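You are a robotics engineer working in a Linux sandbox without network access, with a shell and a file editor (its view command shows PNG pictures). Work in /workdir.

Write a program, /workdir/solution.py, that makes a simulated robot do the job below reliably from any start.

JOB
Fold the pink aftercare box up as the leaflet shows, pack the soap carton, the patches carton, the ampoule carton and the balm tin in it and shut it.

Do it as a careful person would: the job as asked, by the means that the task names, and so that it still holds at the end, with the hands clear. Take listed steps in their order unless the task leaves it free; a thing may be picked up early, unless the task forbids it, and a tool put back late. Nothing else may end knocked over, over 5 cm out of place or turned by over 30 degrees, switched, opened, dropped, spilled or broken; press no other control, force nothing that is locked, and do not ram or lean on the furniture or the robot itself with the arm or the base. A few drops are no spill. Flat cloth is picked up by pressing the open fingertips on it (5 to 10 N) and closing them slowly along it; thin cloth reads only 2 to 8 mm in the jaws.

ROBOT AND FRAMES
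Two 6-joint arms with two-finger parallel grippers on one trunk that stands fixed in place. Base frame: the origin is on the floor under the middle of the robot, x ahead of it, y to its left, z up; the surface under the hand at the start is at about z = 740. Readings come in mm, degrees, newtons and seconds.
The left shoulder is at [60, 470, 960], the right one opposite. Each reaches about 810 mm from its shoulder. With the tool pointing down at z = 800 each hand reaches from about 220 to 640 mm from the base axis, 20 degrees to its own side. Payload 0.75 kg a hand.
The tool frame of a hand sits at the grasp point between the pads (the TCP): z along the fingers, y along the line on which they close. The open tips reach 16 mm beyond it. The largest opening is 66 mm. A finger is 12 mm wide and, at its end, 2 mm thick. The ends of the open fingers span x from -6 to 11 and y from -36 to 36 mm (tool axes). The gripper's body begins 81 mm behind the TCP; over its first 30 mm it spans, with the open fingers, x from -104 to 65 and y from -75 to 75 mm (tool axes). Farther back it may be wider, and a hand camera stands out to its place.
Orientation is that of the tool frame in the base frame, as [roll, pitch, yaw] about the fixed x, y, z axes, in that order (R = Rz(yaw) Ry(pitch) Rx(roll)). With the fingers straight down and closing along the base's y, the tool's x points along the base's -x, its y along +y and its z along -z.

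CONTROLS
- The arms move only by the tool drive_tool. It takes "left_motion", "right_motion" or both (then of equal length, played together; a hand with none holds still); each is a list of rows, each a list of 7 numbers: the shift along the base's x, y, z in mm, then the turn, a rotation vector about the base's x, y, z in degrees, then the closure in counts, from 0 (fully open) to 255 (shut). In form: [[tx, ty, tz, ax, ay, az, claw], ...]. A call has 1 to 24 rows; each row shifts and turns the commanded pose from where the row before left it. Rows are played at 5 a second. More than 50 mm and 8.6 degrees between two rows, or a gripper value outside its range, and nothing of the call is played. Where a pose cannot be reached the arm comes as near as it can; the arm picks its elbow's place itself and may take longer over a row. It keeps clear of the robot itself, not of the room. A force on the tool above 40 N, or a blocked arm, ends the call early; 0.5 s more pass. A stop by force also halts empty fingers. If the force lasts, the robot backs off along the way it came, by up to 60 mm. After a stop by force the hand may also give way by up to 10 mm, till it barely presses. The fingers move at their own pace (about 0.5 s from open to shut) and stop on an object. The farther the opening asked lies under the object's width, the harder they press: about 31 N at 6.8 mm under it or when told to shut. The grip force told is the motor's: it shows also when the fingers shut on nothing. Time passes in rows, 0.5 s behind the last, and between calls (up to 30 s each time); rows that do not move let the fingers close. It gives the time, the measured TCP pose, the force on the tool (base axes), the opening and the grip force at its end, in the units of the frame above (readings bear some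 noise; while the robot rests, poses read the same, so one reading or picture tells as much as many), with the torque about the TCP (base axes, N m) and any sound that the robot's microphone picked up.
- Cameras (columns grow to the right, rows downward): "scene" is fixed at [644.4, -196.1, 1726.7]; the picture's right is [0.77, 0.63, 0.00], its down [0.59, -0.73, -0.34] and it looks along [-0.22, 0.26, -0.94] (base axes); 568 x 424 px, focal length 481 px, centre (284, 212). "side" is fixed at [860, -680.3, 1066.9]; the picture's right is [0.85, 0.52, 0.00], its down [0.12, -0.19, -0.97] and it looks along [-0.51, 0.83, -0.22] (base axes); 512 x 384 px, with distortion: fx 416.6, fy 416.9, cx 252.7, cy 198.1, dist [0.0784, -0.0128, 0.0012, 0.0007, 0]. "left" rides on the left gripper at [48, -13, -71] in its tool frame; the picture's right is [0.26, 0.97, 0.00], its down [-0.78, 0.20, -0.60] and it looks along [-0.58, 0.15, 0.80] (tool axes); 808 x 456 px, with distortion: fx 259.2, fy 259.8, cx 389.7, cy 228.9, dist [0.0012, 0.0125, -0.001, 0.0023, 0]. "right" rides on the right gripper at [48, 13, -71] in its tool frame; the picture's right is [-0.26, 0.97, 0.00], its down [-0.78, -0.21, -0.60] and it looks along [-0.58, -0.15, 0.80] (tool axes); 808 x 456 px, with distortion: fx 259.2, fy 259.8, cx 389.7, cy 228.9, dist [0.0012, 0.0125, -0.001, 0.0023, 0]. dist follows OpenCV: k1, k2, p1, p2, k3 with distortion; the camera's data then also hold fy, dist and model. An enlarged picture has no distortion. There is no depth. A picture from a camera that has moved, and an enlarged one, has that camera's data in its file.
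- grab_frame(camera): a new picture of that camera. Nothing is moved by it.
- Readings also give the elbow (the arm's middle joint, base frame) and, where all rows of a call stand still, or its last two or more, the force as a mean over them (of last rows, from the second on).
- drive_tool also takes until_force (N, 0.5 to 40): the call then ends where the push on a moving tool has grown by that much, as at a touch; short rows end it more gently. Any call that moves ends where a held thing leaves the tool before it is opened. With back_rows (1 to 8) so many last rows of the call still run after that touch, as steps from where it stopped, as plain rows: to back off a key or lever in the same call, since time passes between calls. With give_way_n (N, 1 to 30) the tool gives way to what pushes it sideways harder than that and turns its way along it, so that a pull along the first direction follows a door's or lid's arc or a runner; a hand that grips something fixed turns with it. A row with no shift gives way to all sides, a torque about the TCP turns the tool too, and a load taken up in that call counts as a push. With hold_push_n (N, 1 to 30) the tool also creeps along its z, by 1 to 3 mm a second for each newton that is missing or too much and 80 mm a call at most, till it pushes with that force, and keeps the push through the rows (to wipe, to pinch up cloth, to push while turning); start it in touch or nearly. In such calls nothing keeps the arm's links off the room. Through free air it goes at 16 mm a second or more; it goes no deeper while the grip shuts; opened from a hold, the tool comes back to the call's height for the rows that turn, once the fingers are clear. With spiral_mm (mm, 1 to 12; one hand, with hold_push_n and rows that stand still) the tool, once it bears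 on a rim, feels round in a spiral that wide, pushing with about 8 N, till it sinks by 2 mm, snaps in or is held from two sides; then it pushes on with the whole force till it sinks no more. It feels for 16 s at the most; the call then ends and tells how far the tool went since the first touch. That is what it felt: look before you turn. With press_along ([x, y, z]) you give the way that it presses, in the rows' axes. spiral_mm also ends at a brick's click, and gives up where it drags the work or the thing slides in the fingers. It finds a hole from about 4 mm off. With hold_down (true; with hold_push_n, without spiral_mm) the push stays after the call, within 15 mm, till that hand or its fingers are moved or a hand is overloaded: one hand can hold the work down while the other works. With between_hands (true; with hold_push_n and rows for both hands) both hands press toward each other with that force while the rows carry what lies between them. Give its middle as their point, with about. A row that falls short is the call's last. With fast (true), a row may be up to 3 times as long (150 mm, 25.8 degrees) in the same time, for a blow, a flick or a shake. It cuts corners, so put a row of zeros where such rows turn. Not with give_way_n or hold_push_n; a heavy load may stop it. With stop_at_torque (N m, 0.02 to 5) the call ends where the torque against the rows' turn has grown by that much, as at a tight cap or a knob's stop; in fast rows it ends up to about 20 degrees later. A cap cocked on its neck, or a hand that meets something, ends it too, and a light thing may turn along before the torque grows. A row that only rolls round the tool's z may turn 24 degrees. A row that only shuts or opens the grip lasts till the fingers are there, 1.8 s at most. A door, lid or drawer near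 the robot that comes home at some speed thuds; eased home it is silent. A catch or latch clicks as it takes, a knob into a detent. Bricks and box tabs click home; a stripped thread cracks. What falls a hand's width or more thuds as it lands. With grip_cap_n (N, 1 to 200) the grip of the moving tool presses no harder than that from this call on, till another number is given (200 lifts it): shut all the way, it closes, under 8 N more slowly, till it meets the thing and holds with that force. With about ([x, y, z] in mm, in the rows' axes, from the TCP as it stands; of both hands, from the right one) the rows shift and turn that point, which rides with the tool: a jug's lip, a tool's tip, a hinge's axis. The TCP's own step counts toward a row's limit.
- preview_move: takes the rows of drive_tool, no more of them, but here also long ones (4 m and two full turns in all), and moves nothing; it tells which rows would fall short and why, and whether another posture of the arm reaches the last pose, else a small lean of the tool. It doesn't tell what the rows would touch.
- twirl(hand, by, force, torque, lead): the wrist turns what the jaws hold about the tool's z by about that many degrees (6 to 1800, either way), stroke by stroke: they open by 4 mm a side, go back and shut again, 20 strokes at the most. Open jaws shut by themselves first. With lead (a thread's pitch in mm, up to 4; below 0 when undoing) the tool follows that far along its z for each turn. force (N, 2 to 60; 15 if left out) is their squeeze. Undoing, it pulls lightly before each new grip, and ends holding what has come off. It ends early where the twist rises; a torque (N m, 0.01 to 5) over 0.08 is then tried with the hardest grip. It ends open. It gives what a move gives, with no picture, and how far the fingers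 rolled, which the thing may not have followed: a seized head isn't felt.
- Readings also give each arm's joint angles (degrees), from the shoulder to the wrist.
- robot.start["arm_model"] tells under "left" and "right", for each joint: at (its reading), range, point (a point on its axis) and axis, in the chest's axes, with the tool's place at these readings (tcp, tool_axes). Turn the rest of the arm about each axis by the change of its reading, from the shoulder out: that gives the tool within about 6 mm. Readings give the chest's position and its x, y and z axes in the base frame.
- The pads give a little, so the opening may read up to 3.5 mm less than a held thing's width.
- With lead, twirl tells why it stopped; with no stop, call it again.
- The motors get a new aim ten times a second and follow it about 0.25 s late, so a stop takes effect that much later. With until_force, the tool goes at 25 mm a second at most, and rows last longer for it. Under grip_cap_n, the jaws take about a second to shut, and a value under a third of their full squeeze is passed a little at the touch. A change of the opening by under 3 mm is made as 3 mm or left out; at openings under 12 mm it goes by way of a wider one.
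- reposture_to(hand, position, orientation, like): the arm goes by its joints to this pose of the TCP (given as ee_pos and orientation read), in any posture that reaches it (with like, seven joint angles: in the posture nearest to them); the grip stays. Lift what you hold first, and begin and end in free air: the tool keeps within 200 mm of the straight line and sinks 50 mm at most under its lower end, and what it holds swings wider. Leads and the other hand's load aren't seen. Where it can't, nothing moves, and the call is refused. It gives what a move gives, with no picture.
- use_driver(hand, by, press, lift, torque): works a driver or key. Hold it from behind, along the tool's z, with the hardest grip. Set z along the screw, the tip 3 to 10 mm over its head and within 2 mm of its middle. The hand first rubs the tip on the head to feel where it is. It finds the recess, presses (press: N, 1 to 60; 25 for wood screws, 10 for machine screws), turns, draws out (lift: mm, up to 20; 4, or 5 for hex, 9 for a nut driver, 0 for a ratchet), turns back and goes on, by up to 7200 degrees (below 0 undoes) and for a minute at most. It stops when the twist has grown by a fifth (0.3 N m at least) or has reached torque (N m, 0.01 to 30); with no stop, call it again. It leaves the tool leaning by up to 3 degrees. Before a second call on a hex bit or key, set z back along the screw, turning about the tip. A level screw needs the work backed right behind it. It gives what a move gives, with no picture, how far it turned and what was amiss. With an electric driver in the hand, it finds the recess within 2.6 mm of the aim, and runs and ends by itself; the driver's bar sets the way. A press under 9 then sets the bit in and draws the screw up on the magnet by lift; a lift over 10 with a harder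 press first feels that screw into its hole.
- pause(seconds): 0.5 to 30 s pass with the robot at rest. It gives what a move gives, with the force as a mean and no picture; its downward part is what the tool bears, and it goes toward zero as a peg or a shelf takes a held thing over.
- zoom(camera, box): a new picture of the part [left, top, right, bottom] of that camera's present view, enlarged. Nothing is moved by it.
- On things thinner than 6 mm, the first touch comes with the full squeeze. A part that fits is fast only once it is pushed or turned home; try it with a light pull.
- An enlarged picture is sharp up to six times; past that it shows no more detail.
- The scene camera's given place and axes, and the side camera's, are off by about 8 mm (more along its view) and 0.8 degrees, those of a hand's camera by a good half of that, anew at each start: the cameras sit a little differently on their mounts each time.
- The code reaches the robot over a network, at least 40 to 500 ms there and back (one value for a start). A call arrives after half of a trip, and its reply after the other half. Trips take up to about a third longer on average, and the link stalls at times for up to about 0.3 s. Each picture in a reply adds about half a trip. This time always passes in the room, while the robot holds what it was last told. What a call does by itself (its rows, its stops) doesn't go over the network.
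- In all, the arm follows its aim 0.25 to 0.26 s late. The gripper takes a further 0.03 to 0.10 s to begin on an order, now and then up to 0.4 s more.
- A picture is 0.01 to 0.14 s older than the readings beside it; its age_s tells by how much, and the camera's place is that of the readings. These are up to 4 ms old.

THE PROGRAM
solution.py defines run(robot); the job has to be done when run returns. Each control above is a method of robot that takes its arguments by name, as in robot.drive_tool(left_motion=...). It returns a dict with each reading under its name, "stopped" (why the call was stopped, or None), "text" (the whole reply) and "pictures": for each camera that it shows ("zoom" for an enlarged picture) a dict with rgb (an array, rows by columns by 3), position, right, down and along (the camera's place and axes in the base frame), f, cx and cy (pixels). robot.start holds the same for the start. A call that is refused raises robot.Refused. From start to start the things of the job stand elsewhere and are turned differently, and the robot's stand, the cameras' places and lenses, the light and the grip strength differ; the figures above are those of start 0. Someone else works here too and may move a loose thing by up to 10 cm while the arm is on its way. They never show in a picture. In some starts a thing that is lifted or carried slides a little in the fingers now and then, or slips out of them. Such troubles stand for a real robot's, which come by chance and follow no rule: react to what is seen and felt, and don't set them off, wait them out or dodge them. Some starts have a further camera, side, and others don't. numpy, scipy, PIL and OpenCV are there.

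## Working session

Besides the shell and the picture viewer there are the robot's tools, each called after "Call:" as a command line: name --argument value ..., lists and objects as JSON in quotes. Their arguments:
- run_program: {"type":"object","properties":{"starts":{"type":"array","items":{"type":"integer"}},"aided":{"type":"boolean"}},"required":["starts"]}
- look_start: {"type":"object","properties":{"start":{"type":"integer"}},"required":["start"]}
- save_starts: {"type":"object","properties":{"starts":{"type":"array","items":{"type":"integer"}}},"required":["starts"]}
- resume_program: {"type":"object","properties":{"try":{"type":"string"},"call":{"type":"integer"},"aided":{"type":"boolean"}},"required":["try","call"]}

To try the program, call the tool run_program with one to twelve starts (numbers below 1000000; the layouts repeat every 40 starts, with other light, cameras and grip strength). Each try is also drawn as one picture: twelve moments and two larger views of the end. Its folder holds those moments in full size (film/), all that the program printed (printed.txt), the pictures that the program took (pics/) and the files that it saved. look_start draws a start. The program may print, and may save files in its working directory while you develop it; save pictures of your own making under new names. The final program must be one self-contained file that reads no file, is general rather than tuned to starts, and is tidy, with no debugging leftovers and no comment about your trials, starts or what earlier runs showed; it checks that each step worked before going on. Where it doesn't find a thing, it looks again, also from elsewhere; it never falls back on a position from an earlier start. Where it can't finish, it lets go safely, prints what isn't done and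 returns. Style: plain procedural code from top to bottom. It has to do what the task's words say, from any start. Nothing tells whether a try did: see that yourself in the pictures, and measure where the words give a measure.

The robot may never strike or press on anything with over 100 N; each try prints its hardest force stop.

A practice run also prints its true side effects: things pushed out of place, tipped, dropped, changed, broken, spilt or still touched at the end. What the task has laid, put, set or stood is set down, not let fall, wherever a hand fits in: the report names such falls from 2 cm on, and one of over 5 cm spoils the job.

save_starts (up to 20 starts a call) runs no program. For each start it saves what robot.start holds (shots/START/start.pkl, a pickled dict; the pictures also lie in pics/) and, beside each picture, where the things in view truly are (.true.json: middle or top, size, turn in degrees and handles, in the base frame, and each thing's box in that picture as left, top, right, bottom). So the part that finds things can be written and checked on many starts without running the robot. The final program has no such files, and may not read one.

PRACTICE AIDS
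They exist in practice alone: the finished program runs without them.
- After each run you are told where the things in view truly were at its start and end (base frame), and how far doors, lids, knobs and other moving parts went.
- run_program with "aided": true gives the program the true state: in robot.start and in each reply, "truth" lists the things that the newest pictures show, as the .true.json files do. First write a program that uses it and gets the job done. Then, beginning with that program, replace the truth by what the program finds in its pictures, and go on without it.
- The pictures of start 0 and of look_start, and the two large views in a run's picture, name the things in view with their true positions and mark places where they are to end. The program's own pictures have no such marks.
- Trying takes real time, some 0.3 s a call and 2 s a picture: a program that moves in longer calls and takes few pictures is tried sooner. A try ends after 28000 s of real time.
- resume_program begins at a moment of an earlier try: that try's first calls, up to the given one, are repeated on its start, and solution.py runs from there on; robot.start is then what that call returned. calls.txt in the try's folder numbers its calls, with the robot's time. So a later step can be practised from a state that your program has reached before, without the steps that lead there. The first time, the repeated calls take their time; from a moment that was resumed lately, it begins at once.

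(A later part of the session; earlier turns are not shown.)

```bash
cd /workdir && wc prog/*.py && cat prog/a_geometry.py prog/c_motion.py
```

```text
  270  1374  9996 prog/a_geometry.py
  209  1570 11291 prog/b_vision.py
  290  1699 13472 prog/c_motion.py
  203  1327  9609 prog/d_looking.py
  233  1535 11264 prog/e_flat.py
  249  1467 10522 prog/f_front.py
  141   684  5249 prog/g_back.py
  154  1306  8953 prog/h_items.py
  194  1154  8634 prog/i_pack.py
   98   555  4448 prog/j_shut.py
   62   230  2204 prog/z_run.py
 2103 12901 95642 total
"""Folds the pink mailer box, packs the four items into it and shuts it.

Lengths are in mm, forces in N, and angles in degrees unless they are joint angles (radians).
The box frame has its origin under the middle of the box's floor, x to the right, y toward the
lid and z up. The hand cameras are fitted to a model of the hinged card; that gives the box frame
as the looking arm sees it, and the angle of every crease.
"""
import re
from collections import namedtuple
from functools import partial
from itertools import islice

import cv2
import numpy as np
from scipy.ndimage import map_coordinates
from scipy.spatial.transform import Rotation

HANDS = ('left', 'right')
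TABLE = 740.0
UP = np.array([0.0, 0.0, 1.0])

state = {}   # the robot, its newest readings and what is known of the box and the items
arms = {}    # for each hand: kinematics, calibration and where it was last sent


class Trouble(Exception):
    """A step did not work out."""


class Slip(Trouble):
    """A held item has slipped out of the fingers."""


# ---------------------------------------------------------------- geometry

def unit(v):
    v = np.asarray(v, float)
    return v / np.linalg.norm(v)


def sind(a):
    return np.sin(np.radians(a))


def cosd(a):
    return np.cos(np.radians(a))


def rotation(vector):
    """The matrix of a rotation vector (radians)."""
    angle = np.sqrt(vector @ vector)
    if angle < 1e-12:
        return np.eye(3)
    x, y, z = vector / angle
    K = np.array([[0, -z, y], [z, 0, -x], [-y, x, 0]])
    return np.eye(3) + np.sin(angle) * K + (1 - np.cos(angle)) * K @ K


def rotation_vector(R):
    return Rotation.from_matrix(R).as_rotvec()


def turned(axis, degrees):
    return rotation(np.radians(degrees) * np.asarray(axis, float))


def orthonormal(columns):
    U, _, Vt = np.linalg.svd(np.array(columns, float).T)
    return U @ Vt


def tool_axes(z, x):
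    """The tool's orientation with its fingers along z and its x axis as near to x as can be."""
    z = unit(z)
    x = unit(np.asarray(x, float) - z * np.dot(x, z))
    return np.array([x, np.cross(z, x), z]).T


def lean(toward_x, toward_y):
    """The direction of fingers that point down, and by these angles toward x and y."""
    return unit([np.tan(np.radians(toward_x)), np.tan(np.radians(toward_y)), -1])


def flat_frame(x, y, yaw):
    return turned(UP, yaw), np.array([x, y, TABLE])


def yaw_of(R):
    return np.degrees(np.arctan2(R[1, 0], R[0, 0]))


# ---------------------------------------------------------------- arm kinematics

JOINTS = [0, 1, 3, 4, 5, 6]   # the readings hold one more joint, which never moves


def arm_model(start, hand):
    model = start['arm_model'][hand]
    chest = np.array([0, 0, 960.0])
    return dict(at=np.radians(model['at'])[JOINTS], range=np.radians(model['range'])[JOINTS],
                point=np.array(model['point'])[JOINTS] + chest,
                axis=np.array([unit(model['axis'][j]) for j in JOINTS]),
                tcp=np.array(model['tcp']) + chest, R=orthonormal(model['tool_axes']))


def chain(model, q):
    """The tool's place and orientation, the Jacobian and a point on each joint's axis."""
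    R, t = np.eye(3), np.zeros(3)
    axes, points = np.empty((6, 3)), np.empty((6, 3))
    for j, (axis, point) in enumerate(zip(model['axis'], model['point'])):
        axes[j], points[j] = R @ axis, R @ point + t
        turn = rotation(axis * (q[j] - model['at'][j]))
        t = t + R @ (point - turn @ point)
        R = R @ turn
    p = R @ model['tcp'] + t
    return p, R @ model['R'], np.vstack([np.cross(axes, p - points).T, axes.T]), points


def solve_joints(model, p, R, q):
    """The joint angles near q that give this pose, and by how much they miss it."""
    q = np.array(q, float)
    weight = np.array([1, 1, 1, 200, 200, 200.0])
    for _ in range(60):
        p_now, R_now, J, _ = chain(model, q)
        error = np.r_[p - p_now, rotation_vector(R @ R_now.T)] * weight
        if np.abs(error).max() < 0.01:
            break
        J = J * weight[:, None]
        step = np.linalg.solve(J.T @ J + 4 * np.eye(6), J.T @ error)
        q = np.clip(q + step * min(1, 0.4 / np.abs(step).max()), *model['range'].T)
    return q, np.linalg.norm(error)


def gravity_torque(model, q):
    """What the arm's own weight puts on each joint, in N m."""
    p, R, J, at = chain(model, q)
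    masses = [(0.8, (at[1] + at[2]) / 2, 2), (0.45, (at[2] + at[3]) / 2, 3),
              (0.45, 0.7 * at[4] + 0.3 * at[3], 4), (0.15, at[5], 5),
              (0.75, p - 115 * R[:, 2] - 10 * R[:, 0], 6)]
    torque = np.zeros(6)
    for mass, centre, n in masses:
        arm = centre - at[:n]
        torque[:n] += 9.81e-3 * mass * (J[4, :n] * arm[:, 0] - J[3, :n] * arm[:, 1])
    return torque


# ---------------------------------------------------------------- the card

CARD = 2.5


def both_halves(half):
    return half + [(-x, y) for x, y in half[::-1]]


def mirrored(outline):
    return [(-x, y) for x, y in outline[::-1]]


def ear_outline(sx, sy):
    points = [(88.9, 63.3), (134.2, 63.3), (134.2, 102.5), (124.3, 122.1), (88.9, 122.1)]
    return [(sx * x, sy * y) for x, y in points][::sx * sy]


SIDE = [(86.5, -63.3), (136.2, -63.3), (136.2, 63.3), (86.5, 63.3)]
WING = [(82.2, 124.3), (90, 126), (98.7, 131.8), (107, 141), (116.3, 155.6), (123.8, 171.1),
        (123.8, 217.2), (82.2, 234.2)]

# name: (parent, a point on the crease, the direction away from the crease, outline when flat)
PANELS = {
    'floor': (None, None, None, both_halves([(86.5, -66.5), (86.5, 66.5)])),
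    'left side': ('floor', (-86.5, 0), (-1, 0), mirrored(SIDE)),
    'right side': ('floor', (86.5, 0), (1, 0), SIDE),
    'left front ear': ('left side', (0, -63.3), (0, -1), ear_outline(-1, -1)),
    'right front ear': ('right side', (0, -63.3), (0, -1), ear_outline(1, -1)),
    'left back ear': ('left side', (0, 63.3), (0, 1), ear_outline(-1, 1)),
    'right back ear': ('right side', (0, 63.3), (0, 1), ear_outline(1, 1)),
    'front wall': ('floor', (0, -66.5), (0, -1), both_halves([(87.3, -117.7), (87.3, -66.5)])),
    'wall top': ('front wall', (0, -117.7), (0, -1), both_halves([(83, -124.5), (83, -117.7)])),
    'inner wall': ('wall top', (0, -124.5), (0, -1), both_halves(
        [(29.5, -173), (32.3, -176), (62.3, -176), (65, -173), (80, -173), (83, -124.5)])),
    'back wall': ('floor', (0, 66.5), (0, 1), both_halves([(85.8, 66.5), (85.8, 117.5)])),
    'lid': ('back wall', (0, 117.5), (0, 1), both_halves([(82.2, 117.5), (82.2, 240.7)])),
    'left wing': ('lid', (-82.2, 0), (-1, 0), mirrored(WING)),
    'right wing': ('lid', (82.2, 0), (1, 0), WING),
    'flap': ('lid', (0, 240.7), (0, 1), both_halves([(76.3, 240.7), (64.7, 283.7)])),
}
NAMES = list(PANELS)
CREASE_AXIS = {name: np.cross([*panel[2], 0], UP) for name, panel in PANELS.items() if panel[0]}


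def ancestry(name):
    return [name] + ancestry(PANELS[name][0]) if name else []


# MOVES_WITH[i, j]: panel i moves when crease j is folded
MOVES_WITH = np.array([[other in ancestry(name) for other in NAMES] for name in NAMES])


def panel_frames(angles):
    """For each panel, the rotation and shift that take its flat points into the box frame."""
    R, t = np.empty((len(NAMES), 3, 3)), np.empty((len(NAMES), 3))
    R[0], t[0] = np.eye(3), UP * CARD / 2
    for i, name in enumerate(NAMES[1:], 1):
        parent, point = NAMES.index(PANELS[name][0]), np.array([*PANELS[name][1], 0])
        fold = turned(CREASE_AXIS[name], angles[name])
        R[i], t[i] = R[parent] @ fold, t[parent] + R[parent] @ (point - fold @ point)
    return R, t


def blank_map():
    """A map of the flat blank at 4 pixels a mm that holds each panel's number, else -1."""
    numbers = np.full((2000, 1200), -1, np.int16)
    for i, panel in enumerate(PANELS.values()):
        corners = np.round((np.array(panel[3]) + (150, 200)) * 4).astype(np.int32)
        cv2.fillPoly(numbers, [corners], i)
    return numbers


BLANK_MAP = blank_map()


def panel_at(xy):
    column = np.clip((xy[..., 0] + 150) * 4 + 0.5, 0, 1199).astype(int)
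    row = np.clip((xy[..., 1] + 200) * 4 + 0.5, 0, 1999).astype(int)
    return BLANK_MAP[row, column]


def outline_samples():
    """Points along all outlines: their panel, flat place, outward normal, and whether it is a cut."""
    panel, place, normal = [], [], []
    for i, (_, _, _, outline) in enumerate(PANELS.values()):
        for a, b in zip(np.array(outline, float), np.roll(outline, -1, axis=0)):
            length = np.linalg.norm(b - a)
            if length < 7.5:
                continue
            along = (b - a) / length
            for s in np.linspace(2.5, length - 2.5, int(length / 4) + 1):
                panel.append(i)
                place.append([*(a + s * along), 0])
                normal.append([along[1], -along[0], 0])
    place, normal = np.array(place), np.array(normal)
    return np.array(panel), place, normal, panel_at(place + normal) < 0


def face_samples():
    """Points all over the faces: their panel and flat place."""
    place = np.array([(x, y, 0) for x in np.arange(-132, 133, 12.0) for y in np.arange(-170, 283, 12.0)])
    panel = panel_at(place)
    return panel[panel >= 0], place[panel >= 0]


EDGE_PANEL, EDGE_PLACE, EDGE_NORMAL, EDGE_CUT = outline_samples()
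FACE_PANEL, FACE_PLACE = face_samples()


def placed(frames, panel, points):
    return np.einsum('nij,nj->ni', frames[0][panel], points) + frames[1][panel]


def first_hit(frames, eye, rays, panels=range(len(NAMES))):
    """The number of the panel that each ray from the eye meets first, else -1."""
    hit, depth = np.full(len(rays), -1), np.full(len(rays), np.inf)
    for i in panels:
        origin, way = (eye - frames[1][i]) @ frames[0][i], rays @ frames[0][i]
        s = (np.sign(origin[2]) * CARD / 2 - origin[2]) / (way[:, 2] + 1e-9)
        nearer = (s > 0) & (s < depth) & (panel_at(origin[:2] + s[:, None] * way[:, :2]) == i)
        hit[nearer], depth[nearer] = i, s[nearer]
    return hit



# ---------------------------------------------------------------- moving

# p and R: the tool in the base frame; width: the gap between the tips; load: the force and torque
# that it is to exert; squeeze: how far under that width the jaws are told to shut
Pose = namedtuple('Pose', 'p R width load squeeze')

BASE = (np.eye(3), np.zeros(3))
OPEN = 66.0
SHUT = 66.0   # as a squeeze: all the way
TIP = np.array([4.0, 0.0, 16.0])   # the middle of the shut tips, in the tool's axes
SHOULDER = {'left': np.array([60, 470, 960.0]), 'right': np.array([60, -470, 960.0])}

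# The joints are soft, so each command leads its aim by what the joint will fall short.
SAG = np.radians([0, 0.15, 0.1, 0.6, 0.55, 0])              # per N m of the arm's own weight
YIELD = np.radians([0.72, 0.22, 0.27, 1.5, 0.62, 5])        # per N m of load
FRICTION = np.radians([0.24, 0.24, 0.24, 0.2, 0.2, 0.42])   # against the way it moves
GEAR_FRICTION = np.radians([0, 0.072, 0.09, 0, 0, 0])       # likewise, per N m that the motor gives

# The looks refine one estimate: each joint's lasting offset from its reading (degrees), a nudge
# on top of it that holds only near the present posture, and the box's x, y and yaw.
OFFSETS = {'left': slice(0, 6), 'right': slice(6, 12)}
NUDGES = {'left': slice(12, 18), 'right': slice(18, 24)}
PLACE = slice(24, 27)
OFFSET_SPREAD = (1, 0.5, 0.5, 2, 1.5, 2)
NUDGE_SPREAD = (0.15, 0.2, 0.3, 0.25, 0.3, 0.3)


def note_halt(hand):
    """After a halt the hand is held about where it is, and later rows count from there."""
    arm, q = arms[hand], read_joints(hand)
    arm.update(sent=chain(arm['model'], q - SAG * gravity_torque(arm['model'], q))[:2], adrift=True)


def note(reply):
    """Keeps the newest readings, counts the clicks that were heard, and notices when a held item is gone."""
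    state['readings'] = reply
    state['clicks'] += sum(line.count('click') for line in reply['text'].splitlines() if line.startswith('heard'))
    if reply['stopped']:
        for hand in HANDS:
            note_halt(hand)
    name = arms['right']['holds']
    if name and reading('right', 'gripper_width') < 8:
        arms['right']['holds'] = None
        for hand in HANDS:
            take_stock(hand)
        state['items'][name] = state['items'][name][0], np.array([*read_pose('right')[0][:2], TABLE])
        raise Slip(f'the {name} has slipped out of the fingers')


def reading(hand, name):
    return state['readings'][f'{hand}_{name}']


def read_pose(hand):
    R = Rotation.from_euler('xyz', reading(hand, 'orientation'), degrees=True).as_matrix()
    return np.array(reading(hand, 'ee_pos')), R


def read_joints(hand):
    q = np.radians(reading(hand, 'joint angles'))[JOINTS]
    return solve_joints(arms[hand]['model'], *read_pose(hand), q)[0]


def joint_error(hand):
    """By how much the joints truly stand off their readings."""
    return np.radians(state['estimate'][OFFSETS[hand]] + state['estimate'][NUDGES[hand]])


def true_joints(hand):
    return read_joints(hand) + joint_error(hand)


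def forget(part, spread):
    """Makes this part of the estimate as uncertain as the spread says."""
    covariance = state['covariance']
    covariance[part], covariance[:, part] = 0, 0
    covariance[part, part] = np.diag(np.square(spread))


def tip_offset(width, finger):
    """A fingertip in the tool's axes: finger is 1 or -1, along the tool's y, or 0 for the middle."""
    return TIP + (0, finger * width / 2, 0)


def pose(tip, z, x, width=0.0, finger=0, push=(0, 0, 0), squeeze=0.0, frame=None):
    """The pose that puts a fingertip at this place, fingers along z, and pushes there with that force.

    Places and directions are in the box frame, unless another is given.
    """
    R_frame, t_frame = frame or state['box']
    R, force = R_frame @ tool_axes(z, x), R_frame @ push
    offset = R @ tip_offset(width, finger)
    return Pose(t_frame + R_frame @ tip - offset, R, width, np.r_[force, np.cross(offset, force)] / 1000, squeeze)


def reaching_pose(hand, tip, width=0.0, push=(0, 0, 0), least=0):
    """The pose that puts the tips at this point of the base frame, leaning as far as the reach demands."""
    outward = (tip - SHOULDER[hand]) * (1, 1, 0)
    tilt = max(least, np.degrees(np.arcsin(np.clip((np.linalg.norm(outward) - 560) / 221, 0, 0.7))))
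    z = sind(tilt) * unit(outward) - cosd(tilt) * UP
    return pose(tip + UP * 5 * sind(tilt), z, -outward, width, push=push, frame=BASE)


def tip_now(hand, finger=0):
    """Where a fingertip is, in the box frame."""
    p, R = chain(arms[hand]['model'], true_joints(hand))[:2]
    tip = p + R @ tip_offset(reading(hand, 'gripper_width'), finger)
    return (tip - state['box'][1]) @ state['box'][0]


def commands_for(hand, path, speed, rows=None):
    """The poses and claw counts to command, five a second, so that the hand follows this path."""
    arm, commands = arms[hand], []
    for end in path:
        start = arm['aim']
        turn = rotation_vector(end.R @ start.R.T)
        # the joints do not all lag alike, so a hand that presses hard has to turn slowly
        spin = 35 if np.linalg.norm(end.load[:3]) < 0.0075 else 15
        seconds = max(np.linalg.norm(end.p - start.p) / speed, np.degrees(np.linalg.norm(turn)) / spin,
                      abs(end.width - start.width) / min(120, 0.7 * speed),
                      100 * np.linalg.norm(end.load[:3] - start.load[:3]))
        count = rows or max(1, int(np.ceil(5 * seconds - 0.001)))
        for share in np.arange(1, count + 1) / count:
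            q, miss = solve_joints(arm['model'], start.p + share * (end.p - start.p),
                                   rotation(share * turn) @ start.R, arm['q'])
            if miss > 1:
                raise Trouble(f'the {hand} hand cannot reach a pose')
            torque = chain(arm['model'], q)[2].T @ (start.load + share * (end.load - start.load))
            loaded, weight = q - joint_error(hand) + YIELD * torque, gravity_torque(arm['model'], q)
            arm['way'] = np.clip(arm['way'] + np.degrees(loaded - arm['loaded']) / 0.15, -1, 1)
            arm['q'], arm['loaded'] = q, loaded
            arm['command'] = loaded - SAG * weight + (FRICTION + GEAR_FRICTION * np.abs(torque - weight)) * arm['way']
            asked = 0 if arm['holds'] else start.width + share * (end.width - start.width) - end.squeeze
            commands.append((*chain(arm['model'], arm['command'])[:2], round(255 * np.clip(1 - asked / OPEN, 0, 1))))
        arm['aim'] = end
    return commands


def take_stock(hand):
    """Lets the next move begin where the hand has got to."""
    arm = arms[hand]
    arm['q'] = arm['loaded'] = true_joints(hand)
    arm['aim'] = Pose(*chain(arm['model'], arm['q'])[:2], reading(hand, 'gripper_width'), np.zeros(6), 0)


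def rows_for(hand, poses):
    """The rows of steps through these poses, and where each of them ends."""
    p, R = arms[hand]['sent']
    rows, ends = [], []
    for p_next, R_next, claw in poses:
        step = np.r_[p_next - p, np.degrees(rotation_vector(R_next @ R.T))]
        step /= max(1, np.linalg.norm(step[:3]) / 49, np.linalg.norm(step[3:]) / 8.5)
        p, R = p + step[:3], rotation(np.radians(step[3:])) @ R
        rows.append([*step.tolist(), int(claw)])
        ends.append((p, R))
    return rows, ends


def play(commands, **options):
    """Sends the commanded poses to the robot. A row that falls short ends a call; after a near miss the rest follow."""
    first, count, missed = 0, max(len(poses) for poses in commands.values()), 0
    while first < count:
        motions, ends, played = {}, {}, min(24, count - first)
        for hand, poses in commands.items():
            part = [poses[min(i, len(poses) - 1)] for i in range(first, first + played)]
            motions[f'{hand}_motion'], ends[hand] = rows_for(hand, part)
            arms[hand]['last'] = part[-1]
        reply = state['robot'].drive_tool(**motions, **options)
        for hand, row, miss in re.findall(r'(left|right) hand out of reach.*?row (\d+).*?short by (\d+)', reply['text']):
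            arms[hand]['adrift'] = True
            played, missed = min(played, int(row)), missed + max(2, int(miss))
        for hand in commands:
            arms[hand]['sent'] = ends[hand][played - 1]
        note(reply)
        if missed > 12:
            for hand in commands:
                note_halt(hand)
            raise Trouble('a hand is hindered by the robot itself')
        if reply['stopped']:
            if 'left the tool' not in reply['stopped']:
                raise Trouble(reply['stopped'])
            played = max(0, int(re.search(r'row (\d+)', reply['stopped']).group(1)) - 1)
            for hand in set(HANDS) - set(commands):
                play({hand: [arms[hand]['last']]})
            if arms['right']['holds']:
                wait(1)
        first += played


def go(speed=120, cap=None, **paths):
    """Moves one hand or both through poses, at that many mm a second, with the grip capped."""
    options = {'grip_cap_n': cap} if cap else {}
    play({hand: commands_for(hand, path if isinstance(path, list) else [path], speed)
          for hand, path in paths.items()}, **options)


def off_aim(hand):
    return chain(arms[hand]['model'], true_joints(hand))[0] - arms[hand]['aim'].p


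def bear_down(hand, path, speed, most=14):
    """Follows the path pose by pose, pushes the harder the more the hand has stayed behind, and waits for it."""
    extra = np.zeros(3)
    for target in path:
        for _ in range(12):
            go(speed, **{hand: [target._replace(load=target.load + np.r_[extra / 1000, 0, 0, 0])] * 3})
            off = off_aim(hand)
            extra = np.clip(extra - off * (0.15, 0.15, 0.4), (-4, -4, -most), (4, 4, 0))
            if off[2] < 3.5:
                break
        else:
            raise Trouble(f'the {hand} hand meets resistance')


def wait(seconds):
    note(state['robot'].pause(seconds=seconds))


def set_command(hand, p, R):
    """Gives the arm an absolute pose, from which later rows count. For free air only."""
    angles = Rotation.from_matrix(R).as_euler('xyz', degrees=True)
    note(state['robot'].reposture_to(hand=hand, position=p.tolist(), orientation=angles.tolist(),
                                     like=reading(hand, 'joint angles')))
    arms[hand].update(sent=(p, R), adrift=False)


def resync(hand):
    """After a stop the robot counts its rows from a pose that is known only roughly."""
    if arms[hand]['adrift']:
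        set_command(hand, *arms[hand]['sent'])


def posture(hand, target):
    """The joint angles for this pose with the forearm and the wrist rolled least, and their miss."""
    side = 1 if hand == 'left' else -1
    tries = [solve_joints(arms[hand]['model'], target.p, target.R, [0.7 * side, 0.5, 1.6, forearm, 1.0, wrist])
             for forearm in (0, -1.2, 1.2) for wrist in (-2, 0, 2)]
    return min(tries, key=lambda found: 100 * found[1] + np.abs(found[0]) @ (0, 0, 0, 1, 0, 0.3) + 5 * (found[0][4] < 0))


def within_reach(hand, target):
    """Whether the arm gets there easily, with the hand clear of the robot's stand."""
    q, miss = posture(hand, target)
    return miss < 1 and q[1] < 1.13 and q[2] > 0.45 and 0.25 < q[4] < 2.1 and target.p[0] > 205


def travel(hand, target):
    """Goes through free air in an arch, and by the joints, which keeps clear of the wrist's singularity."""
    resync(hand)
    arm = arms[hand]
    start, (end, miss) = arm['q'], posture(hand, target)
    if miss > 1:
        raise Trouble(f'the {hand} hand cannot reach a pose')
    shares = np.linspace(0, 1, int(np.abs(end - start).max() / 0.1) + 3)[1:]
    arch = np.array([0, -min(0.09, 0.3 * np.abs(end - start)[:3].max()), 0, 0, 0, 0])
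    state['estimate'][NUDGES[hand]] = 0
    forget(NUDGES[hand], NUDGE_SPREAD)
    path = [chain(arm['model'], start + share * (end - start) + np.sin(np.pi * share) * arch) for share in shares]
    go(200, **{hand: [Pose(p, R, target.width, np.zeros(6), target.squeeze) for p, R, _, _ in path]})


def rise(hand, height):
    """Lifts the tips straight up to this height over the table, if they are lower."""
    aim = arms[hand]['aim']
    lowest = min((aim.p + aim.R @ tip_offset(aim.width, finger))[2] for finger in (1, -1))
    if lowest < TABLE + height:
        go(**{hand: aim._replace(p=aim.p + UP * (TABLE + height - lowest), load=np.zeros(6))})
    resync(hand)


def park(hand):
    side = 1 if hand == 'left' else -1
    travel(hand, Pose(np.array([330, 280 * side, 1000.0]), tool_axes(-UP, (-1, 0, 0)), OPEN, np.zeros(6), 0))


def start_up(robot):
    state.update(robot=robot, readings=robot.start, clicks=0, estimate=np.zeros(27), covariance=np.zeros((27, 27)),
                 angles=dict.fromkeys(NAMES[1:], 0.0), guesses=(), items={})
    arms.update({hand: dict(model=arm_model(robot.start, hand), way=np.zeros(6), holds=None) for hand in HANDS})
    for hand, arm in arms.items():
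        side = 1 if hand == 'left' else -1
        forget(OFFSETS[hand], OFFSET_SPREAD)
        p, R = np.array([330, 280 * side, 1000.0]), tool_axes(-UP, (-1, 0, 0))
        set_command(hand, p, R)
        arm['q'] = arm['loaded'] = read_joints(hand)
        arm.update(aim=Pose(p, R, OPEN, np.zeros(6), 0), last=(p, R, 0))
        arm['mount'] = (orthonormal([(0.256 * side, 0.9667, 0), (-0.7757, 0.2053 * side, -0.5968),
                                     (-0.5769, 0.1527 * side, 0.8024)]), np.array([48, -12.4 * side, -71.0]))
```

```bash
cd /workdir && cat prog/d_looking.py prog/e_flat.py
```

```text
# ---------------------------------------------------------------- looking with the hands

# The finger on the tool's +y side, with y counted from half the opening: three straight stretches
# of its outline as the hand's camera sees it (both ends, and the way out), and its bulk.
FINGER_OUTLINE = [((9.2, 2.5, 14), (13.2, 11.1, -6), (1, 0.3, 0.3)),
                  ((6.9, -0.5, 16), (1.1, -0.5, 16), (0, -1, 0.3)),
                  ((-1.9, -0.2, 13), (-16.7, 3.8, -29), (-0.5, -1, 0))]
FINGER_BULK = np.array([(8.8, -0.5, 16), (-0.8, -0.5, 16), (8.8, 1.6, 16), (18, 22, -30), (-17, 4, -30),
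                        (-23, 5.5, -47), (-23, 26, -47), (24, 26, -47)])


def hand_view(hand):
    """A new picture from this hand's camera, with the fingers and what they hold taken out of it."""
    picture = state['robot'].grab_frame(camera=hand)['pictures'][hand]
    p, R = chain(arms[hand]['model'], true_joints(hand))[:2]
    R_mount, t_mount = arms[hand]['mount']
    view = make_view(picture, R @ R_mount, p + R @ t_mount)
    half = reading(hand, 'gripper_width') / 2
    bulks = [(FINGER_BULK + (0, half, 0)) * (1, finger, 1) for finger in (1, -1)]
    if arms[hand]['holds']:
        bulks.append(np.array([TIP + (x, y, z) for x in (-40, 40) for y in (-half - 3, half + 3) for z in (-15, 10)]))
    mask = np.zeros(view['open'].shape, np.uint8)
    for points in bulks:
        pixels = to_pixels(view, (points - t_mount) @ R_mount)[0]
        cv2.fillConvexPoly(mask, cv2.convexHull(np.round(pixels).astype(np.int32)), 1)
    hide(view, mask)
    view['clear'] = 1.0 - cv2.dilate(mask, np.ones((5, 5), np.uint8))
    return view


def fit_mount(hand, view):
    """Finds how the camera sits on the hand from the outline of the open fingers."""
    points, along, outward = [], [], []
    for finger in (1, -1):
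        for a, b, out in FINGER_OUTLINE:
            line = (np.linspace(a, b, 11) + (0, OPEN / 2, 0)) * (1, finger, 1)
            points += list(line)
            along += [unit(line[1] - line[0])] * len(line)
            outward += [np.multiply(out, (1, finger, 1))] * len(line)
    points, along, outward = np.array(points), np.array(along), np.array(outward)
    R0, t0 = arms[hand]['mount']
    normals = edge_normals(view, (points - t0) @ R0, along @ R0, outward @ R0)[2]
    shifts = np.mgrid[-16:17:2, -16:17:2, -16:17:2].reshape(3, -1).T
    pixels = to_pixels(view, (points - t0 - shifts[:, None]) @ R0)[0]
    light = np.log(view['light'] + 20)
    contrast = np.clip(sample(light, pixels + 4 * normals) - sample(light, pixels - 4 * normals), -1, 0.8)
    change = np.r_[shifts[contrast.sum(1).argmax()], np.zeros(3)]
    stiffness = 1 / np.array([5, 5, 5, 0.3, 0.3, 0.3]) ** 2
    for reach in (7, 4, 3, 3):
        R, t = rotation(np.radians(change[3:])) @ R0, t0 + change[:3]
        pixels, _, normals = edge_normals(view, (points - t) @ R, along @ R, outward @ R)
        offset, rise = find_steps(-view['light'], np.ones_like(light), pixels, normals, reach)
        gradient = normal_gradient(view, (points - t) @ R, normals) @ R.T
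        J = -np.c_[gradient, np.radians(np.cross(points - t, gradient))]
        step, _, miss = robust_step(J, offset, 1.0 * (rise > 25), reach, stiffness, change)
        change += step
    if np.mean((rise > 25) & (np.abs(miss) < 1)) < 0.8:
        return False
    arms[hand]['mount'] = rotation(np.radians(change[3:])) @ R0, t0 + change[:3]
    return True


def facing_pose(hand, target, distance, forward, sideways, roll):
    """The pose whose camera has this point in the clear, at that distance.

    The fingers lean away from the shoulder and to the left by these angles, and are rolled about their line.
    """
    outward = unit((target - SHOULDER[hand]) * (1, 1, 0))
    z = np.array([outward, np.cross(UP, outward), UP]).T @ lean(forward, sideways)
    R = tool_axes(z, turned(UP, roll) @ -outward)
    eye = target - distance * R @ unit((-0.28, 0, 1))
    return Pose(eye - R @ (48, 0, -71), R, OPEN, np.zeros(6), 0)


def weigh_in(hand, fit, still):
    """Refines the estimate by one sighting of the box, which must lie flat on the table.

    still says that the box has not been touched since the last look. Returns whether the sighting made sense.
    """
    R, t = fit['box']
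    if not still:
        forget(PLACE, (30, 30, 15))
    box = state['box'] if still else flat_frame(t[0], t[1], yaw_of(R))
    p, _, J, _ = chain(arms[hand]['model'], true_joints(hand))
    H = np.zeros((6, 27))
    H[:, OFFSETS[hand]] = H[:, NUDGES[hand]] = np.vstack([np.radians(J[:3] + np.cross(J[3:].T, t - p).T), J[3:]])
    H[[0, 1, 5], PLACE] = -np.eye(3)
    miss = np.r_[t - box[1], np.degrees(rotation_vector(R @ box[0].T))]
    axes = np.kron(np.eye(2), R)
    noise = 0.25 * axes @ fit['covariance'] @ axes.T + np.diag([0.1] * 3 + [0.005] * 3)
    trust = np.linalg.inv(H @ state['covariance'] @ H.T + noise)
    if miss @ trust @ miss > 60:
        return still and weigh_in(hand, fit, False)
    gain = state['covariance'] @ H.T @ trust
    state['estimate'][PLACE] = *box[1][:2], yaw_of(box[0])
    state['estimate'] -= gain @ miss
    state['covariance'] -= gain @ H @ state['covariance']
    state['box'] = flat_frame(*state['estimate'][PLACE])
    return True


def creases_for(name, angle, share=0.1):
    """The creases' angles when a panel has been folded till it stays at this angle.

    The inner wall hangs on two creases, which share the angle. A side that is folded far bends its ears back.
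    """
    if name == 'inner wall':
        return {'wall top': share * angle, name: (1 - share) * angle}
    if name.endswith('side'):
        return {name: angle} | {name.replace('side', f'{end} ear'): min(0, 1.3 * (77 - angle)) for end in ('front', 'back')}
    return {name: angle}


def fold_of(name):
    return state['angles'][name] + state['angles']['wall top'] * (name == 'inner wall')


def around(name, span):
    """Guesses at how far a panel is folded, this much to either side of what was last known."""
    angle = fold_of(name)
    return [creases_for(name, guess, share) for guess in np.arange(max(min(0, angle), angle - span), angle + span + 1, 10)
            for share in ((0.1, 0.8) if name == 'inner wall' else (1,))]


def see_box(view, guesses, shift, turn, sway):
    """Searches the view for the box, and fits it from each guess at its doubtful creases."""
    angles = state['angles']
    doubtful = [name for name in angles if any(name in guess for guess in guesses)]
    box = search_box(view, state['box'], angles, shift, turn, doubtful) if shift else state['box']
    spreads = {name: 2.0 if abs(angles[name]) > 3 else 0.7 for name in angles} | dict.fromkeys(doubtful, 6.0)
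    fits = [fit_box(view, box, angles | guess, spreads, sway) for guess in [{}, *guesses]]
    return max(fits, key=lambda fit: fit['score'])


def look(hand, guesses=(), still=False):
    """Finds the box and the doubtful creases with this hand's camera. Returns whether it did."""
    state['guesses'] = guesses or state['guesses']
    wait(0.5)
    view = hand_view(hand)
    sway = (3.0, 1.0) if state['calibrated'] else (12.0, 4.0)
    for shift, turn in ((12, 5), (0, 0), (125, 45)):
        fit = see_box(view, guesses, shift, turn, sway)
        if fit['found'] >= 30 and fit['share'] > 0.7 and fit['sure'] < 5 and weigh_in(hand, fit, still):
            state['angles'] = fit['angles']
            return True
    return False


# distance, forward lean, sideways lean and roll for looks from afar
FAR_VIEWS = {'left': [(340, 0, 0, -20), (260, 0, 30, -70), (340, 20, -30, -70), (280, 0, 15, 20), (300, 20, -30, -35)],
             'right': [(260, 20, 0, 35), (340, 35, 30, 35), (300, 30, -15, 0), (260, 35, 15, -20)]}


def far_views(hand):
    """Takes the hand to each of its views from afar that it can reach."""
    for view in FAR_VIEWS[hand]:
        target = state['box'][1] + state['box'][0] @ ((0, 30, 0) if hand == 'left' else (20, -20, 0))
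        target = facing_pose(hand, target, *view)
        if within_reach(hand, target):
            travel(hand, target)
            yield


def find_box(hand, guesses=()):
    """Looks for the box from afar, from one place after another."""
    rise(hand, 150)
    if not any(look(hand, guesses) for _ in far_views(hand)):
        raise Trouble('the box is not to be seen')


def box_shift(frame):
    """How far the box lies from this frame, in mm; a degree of turn counts as 2 mm."""
    return max(np.linalg.norm(state['box'][1] - frame[1]), 2 * abs(yaw_of(frame[0].T @ state['box'][0])))


def approach(hand, hover, guesses=(), still=False):
    """Takes the hand to hover(), a pose over the box, and looks, till the box lies where it was thought."""
    for _ in range(4):
        before = state['box']
        travel(hand, hover())
        if not look(hand, guesses, still):
            find_box(hand, guesses)
        elif box_shift(before) < 20:
            return
    raise Trouble('the box is not to be seen from near')


def calibrate():
    """Finds the blank, how each camera sits on its hand, and the offsets of the joints."""
    state.update(box=flat_frame(340, 125, -45), calibrated=False)
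    for hand in HANDS:
        mounted, seen = False, 0
        for _ in far_views(hand):
            wait(0.5)
            mounted = mounted or fit_mount(hand, hand_view(hand))
            seen += mounted and look(hand, still=seen > 0 or hand == 'right')
        park(hand)
        if seen < 2:
            raise Trouble(f'the {hand} camera does not find the blank')
        forget(OFFSETS[hand], np.zeros(6))
    state['calibrated'] = True


# ---------------------------------------------------------------- sliding the blank

def in_base(frame, point):
    return frame[1] + frame[0] @ point


def drag_forces(spots, goal, press):
    """The sideways force at each spot that overcomes the friction under the two pressed panels."""
    now = state['box']
    corners = np.array([(x, y, 0) for x in (-85, 85) for y in (-66, 66, 118, 240)], float)
    way = np.array([in_base(goal, corner) - in_base(now, corner) for corner in corners]) @ now[0]
    friction = 0.1 * press * way / (np.linalg.norm(way, axis=1)[:, None] + 1)
    lever = (spots['left'] - spots['right']) * (1, 1, 0)
    torque = np.cross(corners - (spots['left'] + spots['right']) / 2, friction).sum(0)[2]
    couple = torque * np.cross(UP, lever) / (lever @ lever)
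    return {'left': friction.sum(0) / 2 + couple, 'right': friction.sum(0) / 2 - couple}


def slide_blank(goal, press=11):
    """Both hands press on flat panels and drag the blank toward this frame."""
    now = state['box']
    near = [np.array(spot) for spot in ((40, -95, CARD), (40, -30, CARD), (55, 25, CARD))]
    if state['angles']['right front ear'] > 20:
        near = [np.array(spot) for spot in ((20, -10, CARD), (35, 30, CARD))]
    clear = [spot for spot in near if in_base(now, spot)[0] > 285 and in_base(goal, spot)[0] > 285]
    spots = {'left': np.array((-30, 200, CARD)), 'right': (clear or near[::-1])[0]}
    forces = drag_forces(spots, goal, press)

    def at(hand, frame, up=0, push=(0, 0, 0)):
        return reaching_pose(hand, in_base(frame, spots[hand]) + UP * up, push=frame[0] @ push)

    for hand in HANDS:
        rise(hand, 90)
    approach('left', lambda: at('left', state['box'], 130)._replace(width=OPEN))
    if box_shift(now) > 20:
        return
    now = state['box']
    travel('right', at('right', now, 90))
    go(**{hand: [at(hand, now, 80), at(hand, now, 12)] for hand in HANDS})
    go(25, **{hand: [at(hand, now), at(hand, now, push=-press * UP)] for hand in HANDS})
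    start, end = (np.r_[frame[1][:2], yaw_of(frame[0])] for frame in (now, goal))
    frames = [flat_frame(*place) for place in np.linspace(start, end, int(box_shift(goal) / 6) + 3)]
    play({hand: [command for frame in frames[:1] * 2 + frames + frames[-1:] * 2
                 for command in commands_for(hand, [at(hand, frame, push=forces[hand] - press * UP)], 200, rows=1)]
          for hand in HANDS})
    state['box'] = goal
    go(**{hand: [at(hand, goal, push=-4 * UP), at(hand, goal), at(hand, goal, 90)] for hand in HANDS})


def arrange(x, y, yaw, leeway=12):
    """Slides the blank till it lies about here."""
    goal = flat_frame(x, y, yaw)
    if box_shift(goal) < leeway:
        return
    for _ in range(6):
        slide_blank(goal)
        approach('left', lambda: reaching_pose('left', in_base(state['box'], (-30, 200, 130)), OPEN))
        if box_shift(goal) < min(leeway, 10):
            return park('right')
    raise Trouble('the blank does not slide into place')


# ---------------------------------------------------------------- folding a panel that lies flat

# How the left hand takes each panel: the point on its crease, the panel's length, which way the
# tool's x runs along the crease, the hand's lean along the crease, and how hard it presses.
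PINCHES = {'left side': ((-86.5, 35), 49.7, -1, 0, 19), 'right side': ((86.5, 0), 49.7, 1, 9, 22),
           'inner wall': ((0, -124.5), 48.5, -1, 0, 21), 'flap': ((0, 240.7), 43.2, 1, 0, 22),
           'right wing': ((82.2, 194), 41.8, 1, 11, 22), 'left wing': ((-82.2, 194), 41.8, 1, 0, 18)}


def pinch_axes(name):
    """The way out from the crease, the hand's axes when upright, and which finger is the inner one."""
    _, _, x_sign, along_lean, _ = PINCHES[name]
    outward = np.array([*PANELS[name][2], 0.0])
    R = tool_axes(-UP, x_sign * np.cross(UP, outward))
    return outward, R @ turned((0, 1, 0), along_lean), -int(np.sign(R[:, 1] @ outward))


def pinch_pose(name, inset, tilt, width, press=0, up=0, squeeze=0):
    """The inner fingertip stands this far inside the crease; the tilt about it raises the outer one."""
    outward, R, inner = pinch_axes(name)
    R = turned(CREASE_AXIS[name], tilt) @ R
    tip = np.array([*PINCHES[name][0], CARD + up]) - inset * outward
    return pose(tip, R[:, 2], R[:, 0], width, inner, -press * UP, squeeze)


def pinch_width(angle, tilt, inset, length):
    """The opening at which the outer finger just touches the panel."""
    edge = np.array([length * cosd(angle) + 1.2 * sind(angle) + inset, length * sind(angle) - 1.2 * cosd(angle) - 1.3])
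    height = edge @ (-sind(tilt), cosd(tilt))
    width = edge @ (cosd(tilt), sind(tilt)) - 0.105 * height
    if height > 0:
        width = max(width, (inset * sind(angle) + 1.2 + 1.3 * cosd(angle)) / sind(angle - tilt))
    return width


def level_tilt(name, inset, width):
    """Feels the tilt at which the inner tip stands on the card and the outer one on the table."""
    inner = pinch_axes(name)[2]
    go(left=[pinch_pose(name, inset - out, 3, width, up=up) for up, out in ((70, 9), (40, 9), (8, 0))])
    go(20, left=[pinch_pose(name, inset, 3, width, press) for press in (0, 12)])
    on_card = tip_now('left', inner)[2]
    lag = tip_now('left', -inner)[2] - on_card - width * sind(3)
    go(20, left=[pinch_pose(name, inset, -2.3, width, 12), pinch_pose(name, inset, -7, width, 12, up=5.3)])
    on_table = tip_now('left', -inner)[2]
    lag += on_table - tip_now('left', inner)[2] + width * sind(7)
    return np.degrees((on_table - on_card - lag / 2) / width) - 0.5


def end_pinch(name, inset, tilt):
    aim = arms['left']['aim']
    go(40, left=[aim._replace(load=aim.load / 2), pinch_pose(name, inset, tilt, OPEN, 8),
                 pinch_pose(name, inset, tilt, OPEN, up=8), pinch_pose(name, inset, 5, OPEN, up=8)])
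    go(left=pinch_pose(name, inset, 3, OPEN, up=80))
    resync('left')


def shut_on_edge(name, inset):
    """Holds the blank down with one tip, and shuts the other on the flat panel's cut edge. Returns the opening."""
    _, length, _, _, press = PINCHES[name]
    width = min(65, length + inset + 7)
    tilt = level_tilt(name, inset, width) + 0.4
    go(20, left=pinch_pose(name, inset, tilt, width, press))
    go(100, cap=13, left=[pinch_pose(name, inset, tilt + more, length + inset, press, squeeze=SHUT)
                         for more in (0, 0, *np.linspace(0, 3.5, 7))])
    return reading('left', 'gripper_width')


def catch_edge(name, inset):
    """Lifts a flat panel by its cut edge, so far that its crease breaks."""
    span = PINCHES[name][1] + inset
    beyond = shut_on_edge(name, inset) - span
    # the tip has to stand on the narrow wall top, or else the wrong one of its two creases breaks
    if name == 'inner wall' and beyond > 3.5:
        end_pinch(name, inset, 5)
        inset -= beyond - 1
        shut_on_edge(name, inset)
    go(left=[pinch_pose(name, inset, 24, span - 1, PINCHES[name][4], squeeze=SHUT),
             pinch_pose(name, inset, 48, span - 5, 15, squeeze=SHUT)])
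    if reading('left', 'gripper_width') > span - 20:
        wait(4)
    caught = reading('left', 'gripper_width') > span - 20
    if not caught:
        go(left=pinch_pose(name, inset, 48, span - 5, up=5, squeeze=SHUT))
    end_pinch(name, inset, 48)
    state['angles'].update(creases_for(name, 26.0 if caught else 4.0))


def stroke_plan(angle, goal, inset, length):
    """Panel angle, hand tilt and opening along a stroke that keeps the outer finger under the panel."""
    height = length * sind(angle - 2) - inset * sind(2)
    top = min(44, np.degrees(np.arcsin(min(1, 0.65 * length / inset))))
    touch = inset * sind(top)
    plan = []
    for now in np.linspace(angle, goal, int(max(0, goal - angle) / 9) + 2):
        least = max(min(height, 22), height - 0.6 * (now - angle))
        tilt = max([2] + [tilt for tilt in np.arange(2, top, 0.5)
                          if length * sind(now - tilt) - inset * sind(tilt) >= least or now - tilt > 90])
        if now > 90 + top:
            tilt = min(tilt, 1 + np.degrees(np.arctan2(touch * sind(now) - 1.2 * cosd(now) - 1.3,
                                                       inset + touch * cosd(now) + 1.2 * sind(now))))
        plan.append((now, tilt, pinch_width(now, tilt, inset, length)))
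    return plan


def bend_panel(name, inset, goal):
    """Holds the blank down with one tip, and bends the raised panel on by tilting and shutting the hand."""
    crease, length, _, _, press = PINCHES[name]
    outward, _, inner = pinch_axes(name)
    angle = fold_of(name)
    go(80, left=[pinch_pose(name, inset, 4, OPEN, up=up) for up in (70, 8)])
    aim = inset + 0.8 * off_aim('left') @ state['box'][0] @ outward
    go(25, left=[pinch_pose(name, aim, 4, OPEN, up=4), pinch_pose(name, aim, 4, OPEN), pinch_pose(name, aim, 2, OPEN, press)])
    inset = felt = (crease - tip_now('left', inner)[:2]) @ outward[:2]
    width = min(65, pinch_width(angle, 2, inset, length))
    if angle < 50:
        go(35, cap=8, left=[pinch_pose(name, inset, 2, width, press, squeeze=8)] * 4)
        extra = reading('left', 'gripper_width') - width
        felt += extra if extra > -5.5 and angle < 40 else 0
    plan = stroke_plan(angle + 8 * (angle >= 40), goal, felt, length)
    while len(plan) > 1:
        part = [step for step in plan[1:] if step[2] > plan[0][2] - 9] or plan[1:2]
        squeeze = 5 if part[0][0] - part[0][1] < 52 else 1
        go(60, cap=8 if part[0][0] < 105 else 11,
           left=[pinch_pose(name, inset, tilt, width, press, squeeze=squeeze) for _, tilt, width in part])
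        plan = plan[len(part):]
        reached, tilt, width = plan[0]
        if reading('left', 'gripper_width') > width + 4:
            go(60, left=pinch_pose(name, inset, tilt, reading('left', 'gripper_width'), press, squeeze=squeeze))
            break
    wait(5)
    end_pinch(name, inset, tilt)
    state['angles'].update(creases_for(name, max(angle, 0.6 * (reached - 3))))


def look_at_panel(name, span=40):
    """Takes the left hand over a panel, to where it shows against the table, and tells whether the box was in place."""
    before = state['box']
    approach('left', lambda: pinch_pose(name, 75, 3, OPEN, up=90), around(name, span))
    return box_shift(before) < 12


def fold_flat(name, rest, place, inset=7):
    """Folds a panel up from the table till it stays at about this angle; place() puts the box right."""
    length = PINCHES[name][1]
    goal, leeway = rest / 0.6 + 3, 4
    for _ in range(12):
        place()
        in_place = look_at_panel(name)
        angle = fold_of(name)
        if angle > rest - leeway:
            return
        if not in_place:
            continue
        if angle < 12:
            catch_edge(name, inset)
        else:
            deep = min(0.72 * length if goal < 145 else length + 4, 58 - length * cosd(angle))
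            reach = 75 + 99.4 * deep / length
            bend_panel(name, deep, min(goal, reach))
            leeway += 2.5 * (reach >= goal)
    raise Trouble(f'the {name} does not stay up')


def fold_left_side():
    fold_flat('left side', 85, lambda: arrange(382, 175, -32, 14))


def fold_right_side():
    fold_flat('right side', 85, lambda: arrange(362, 168, -32, 16))
```

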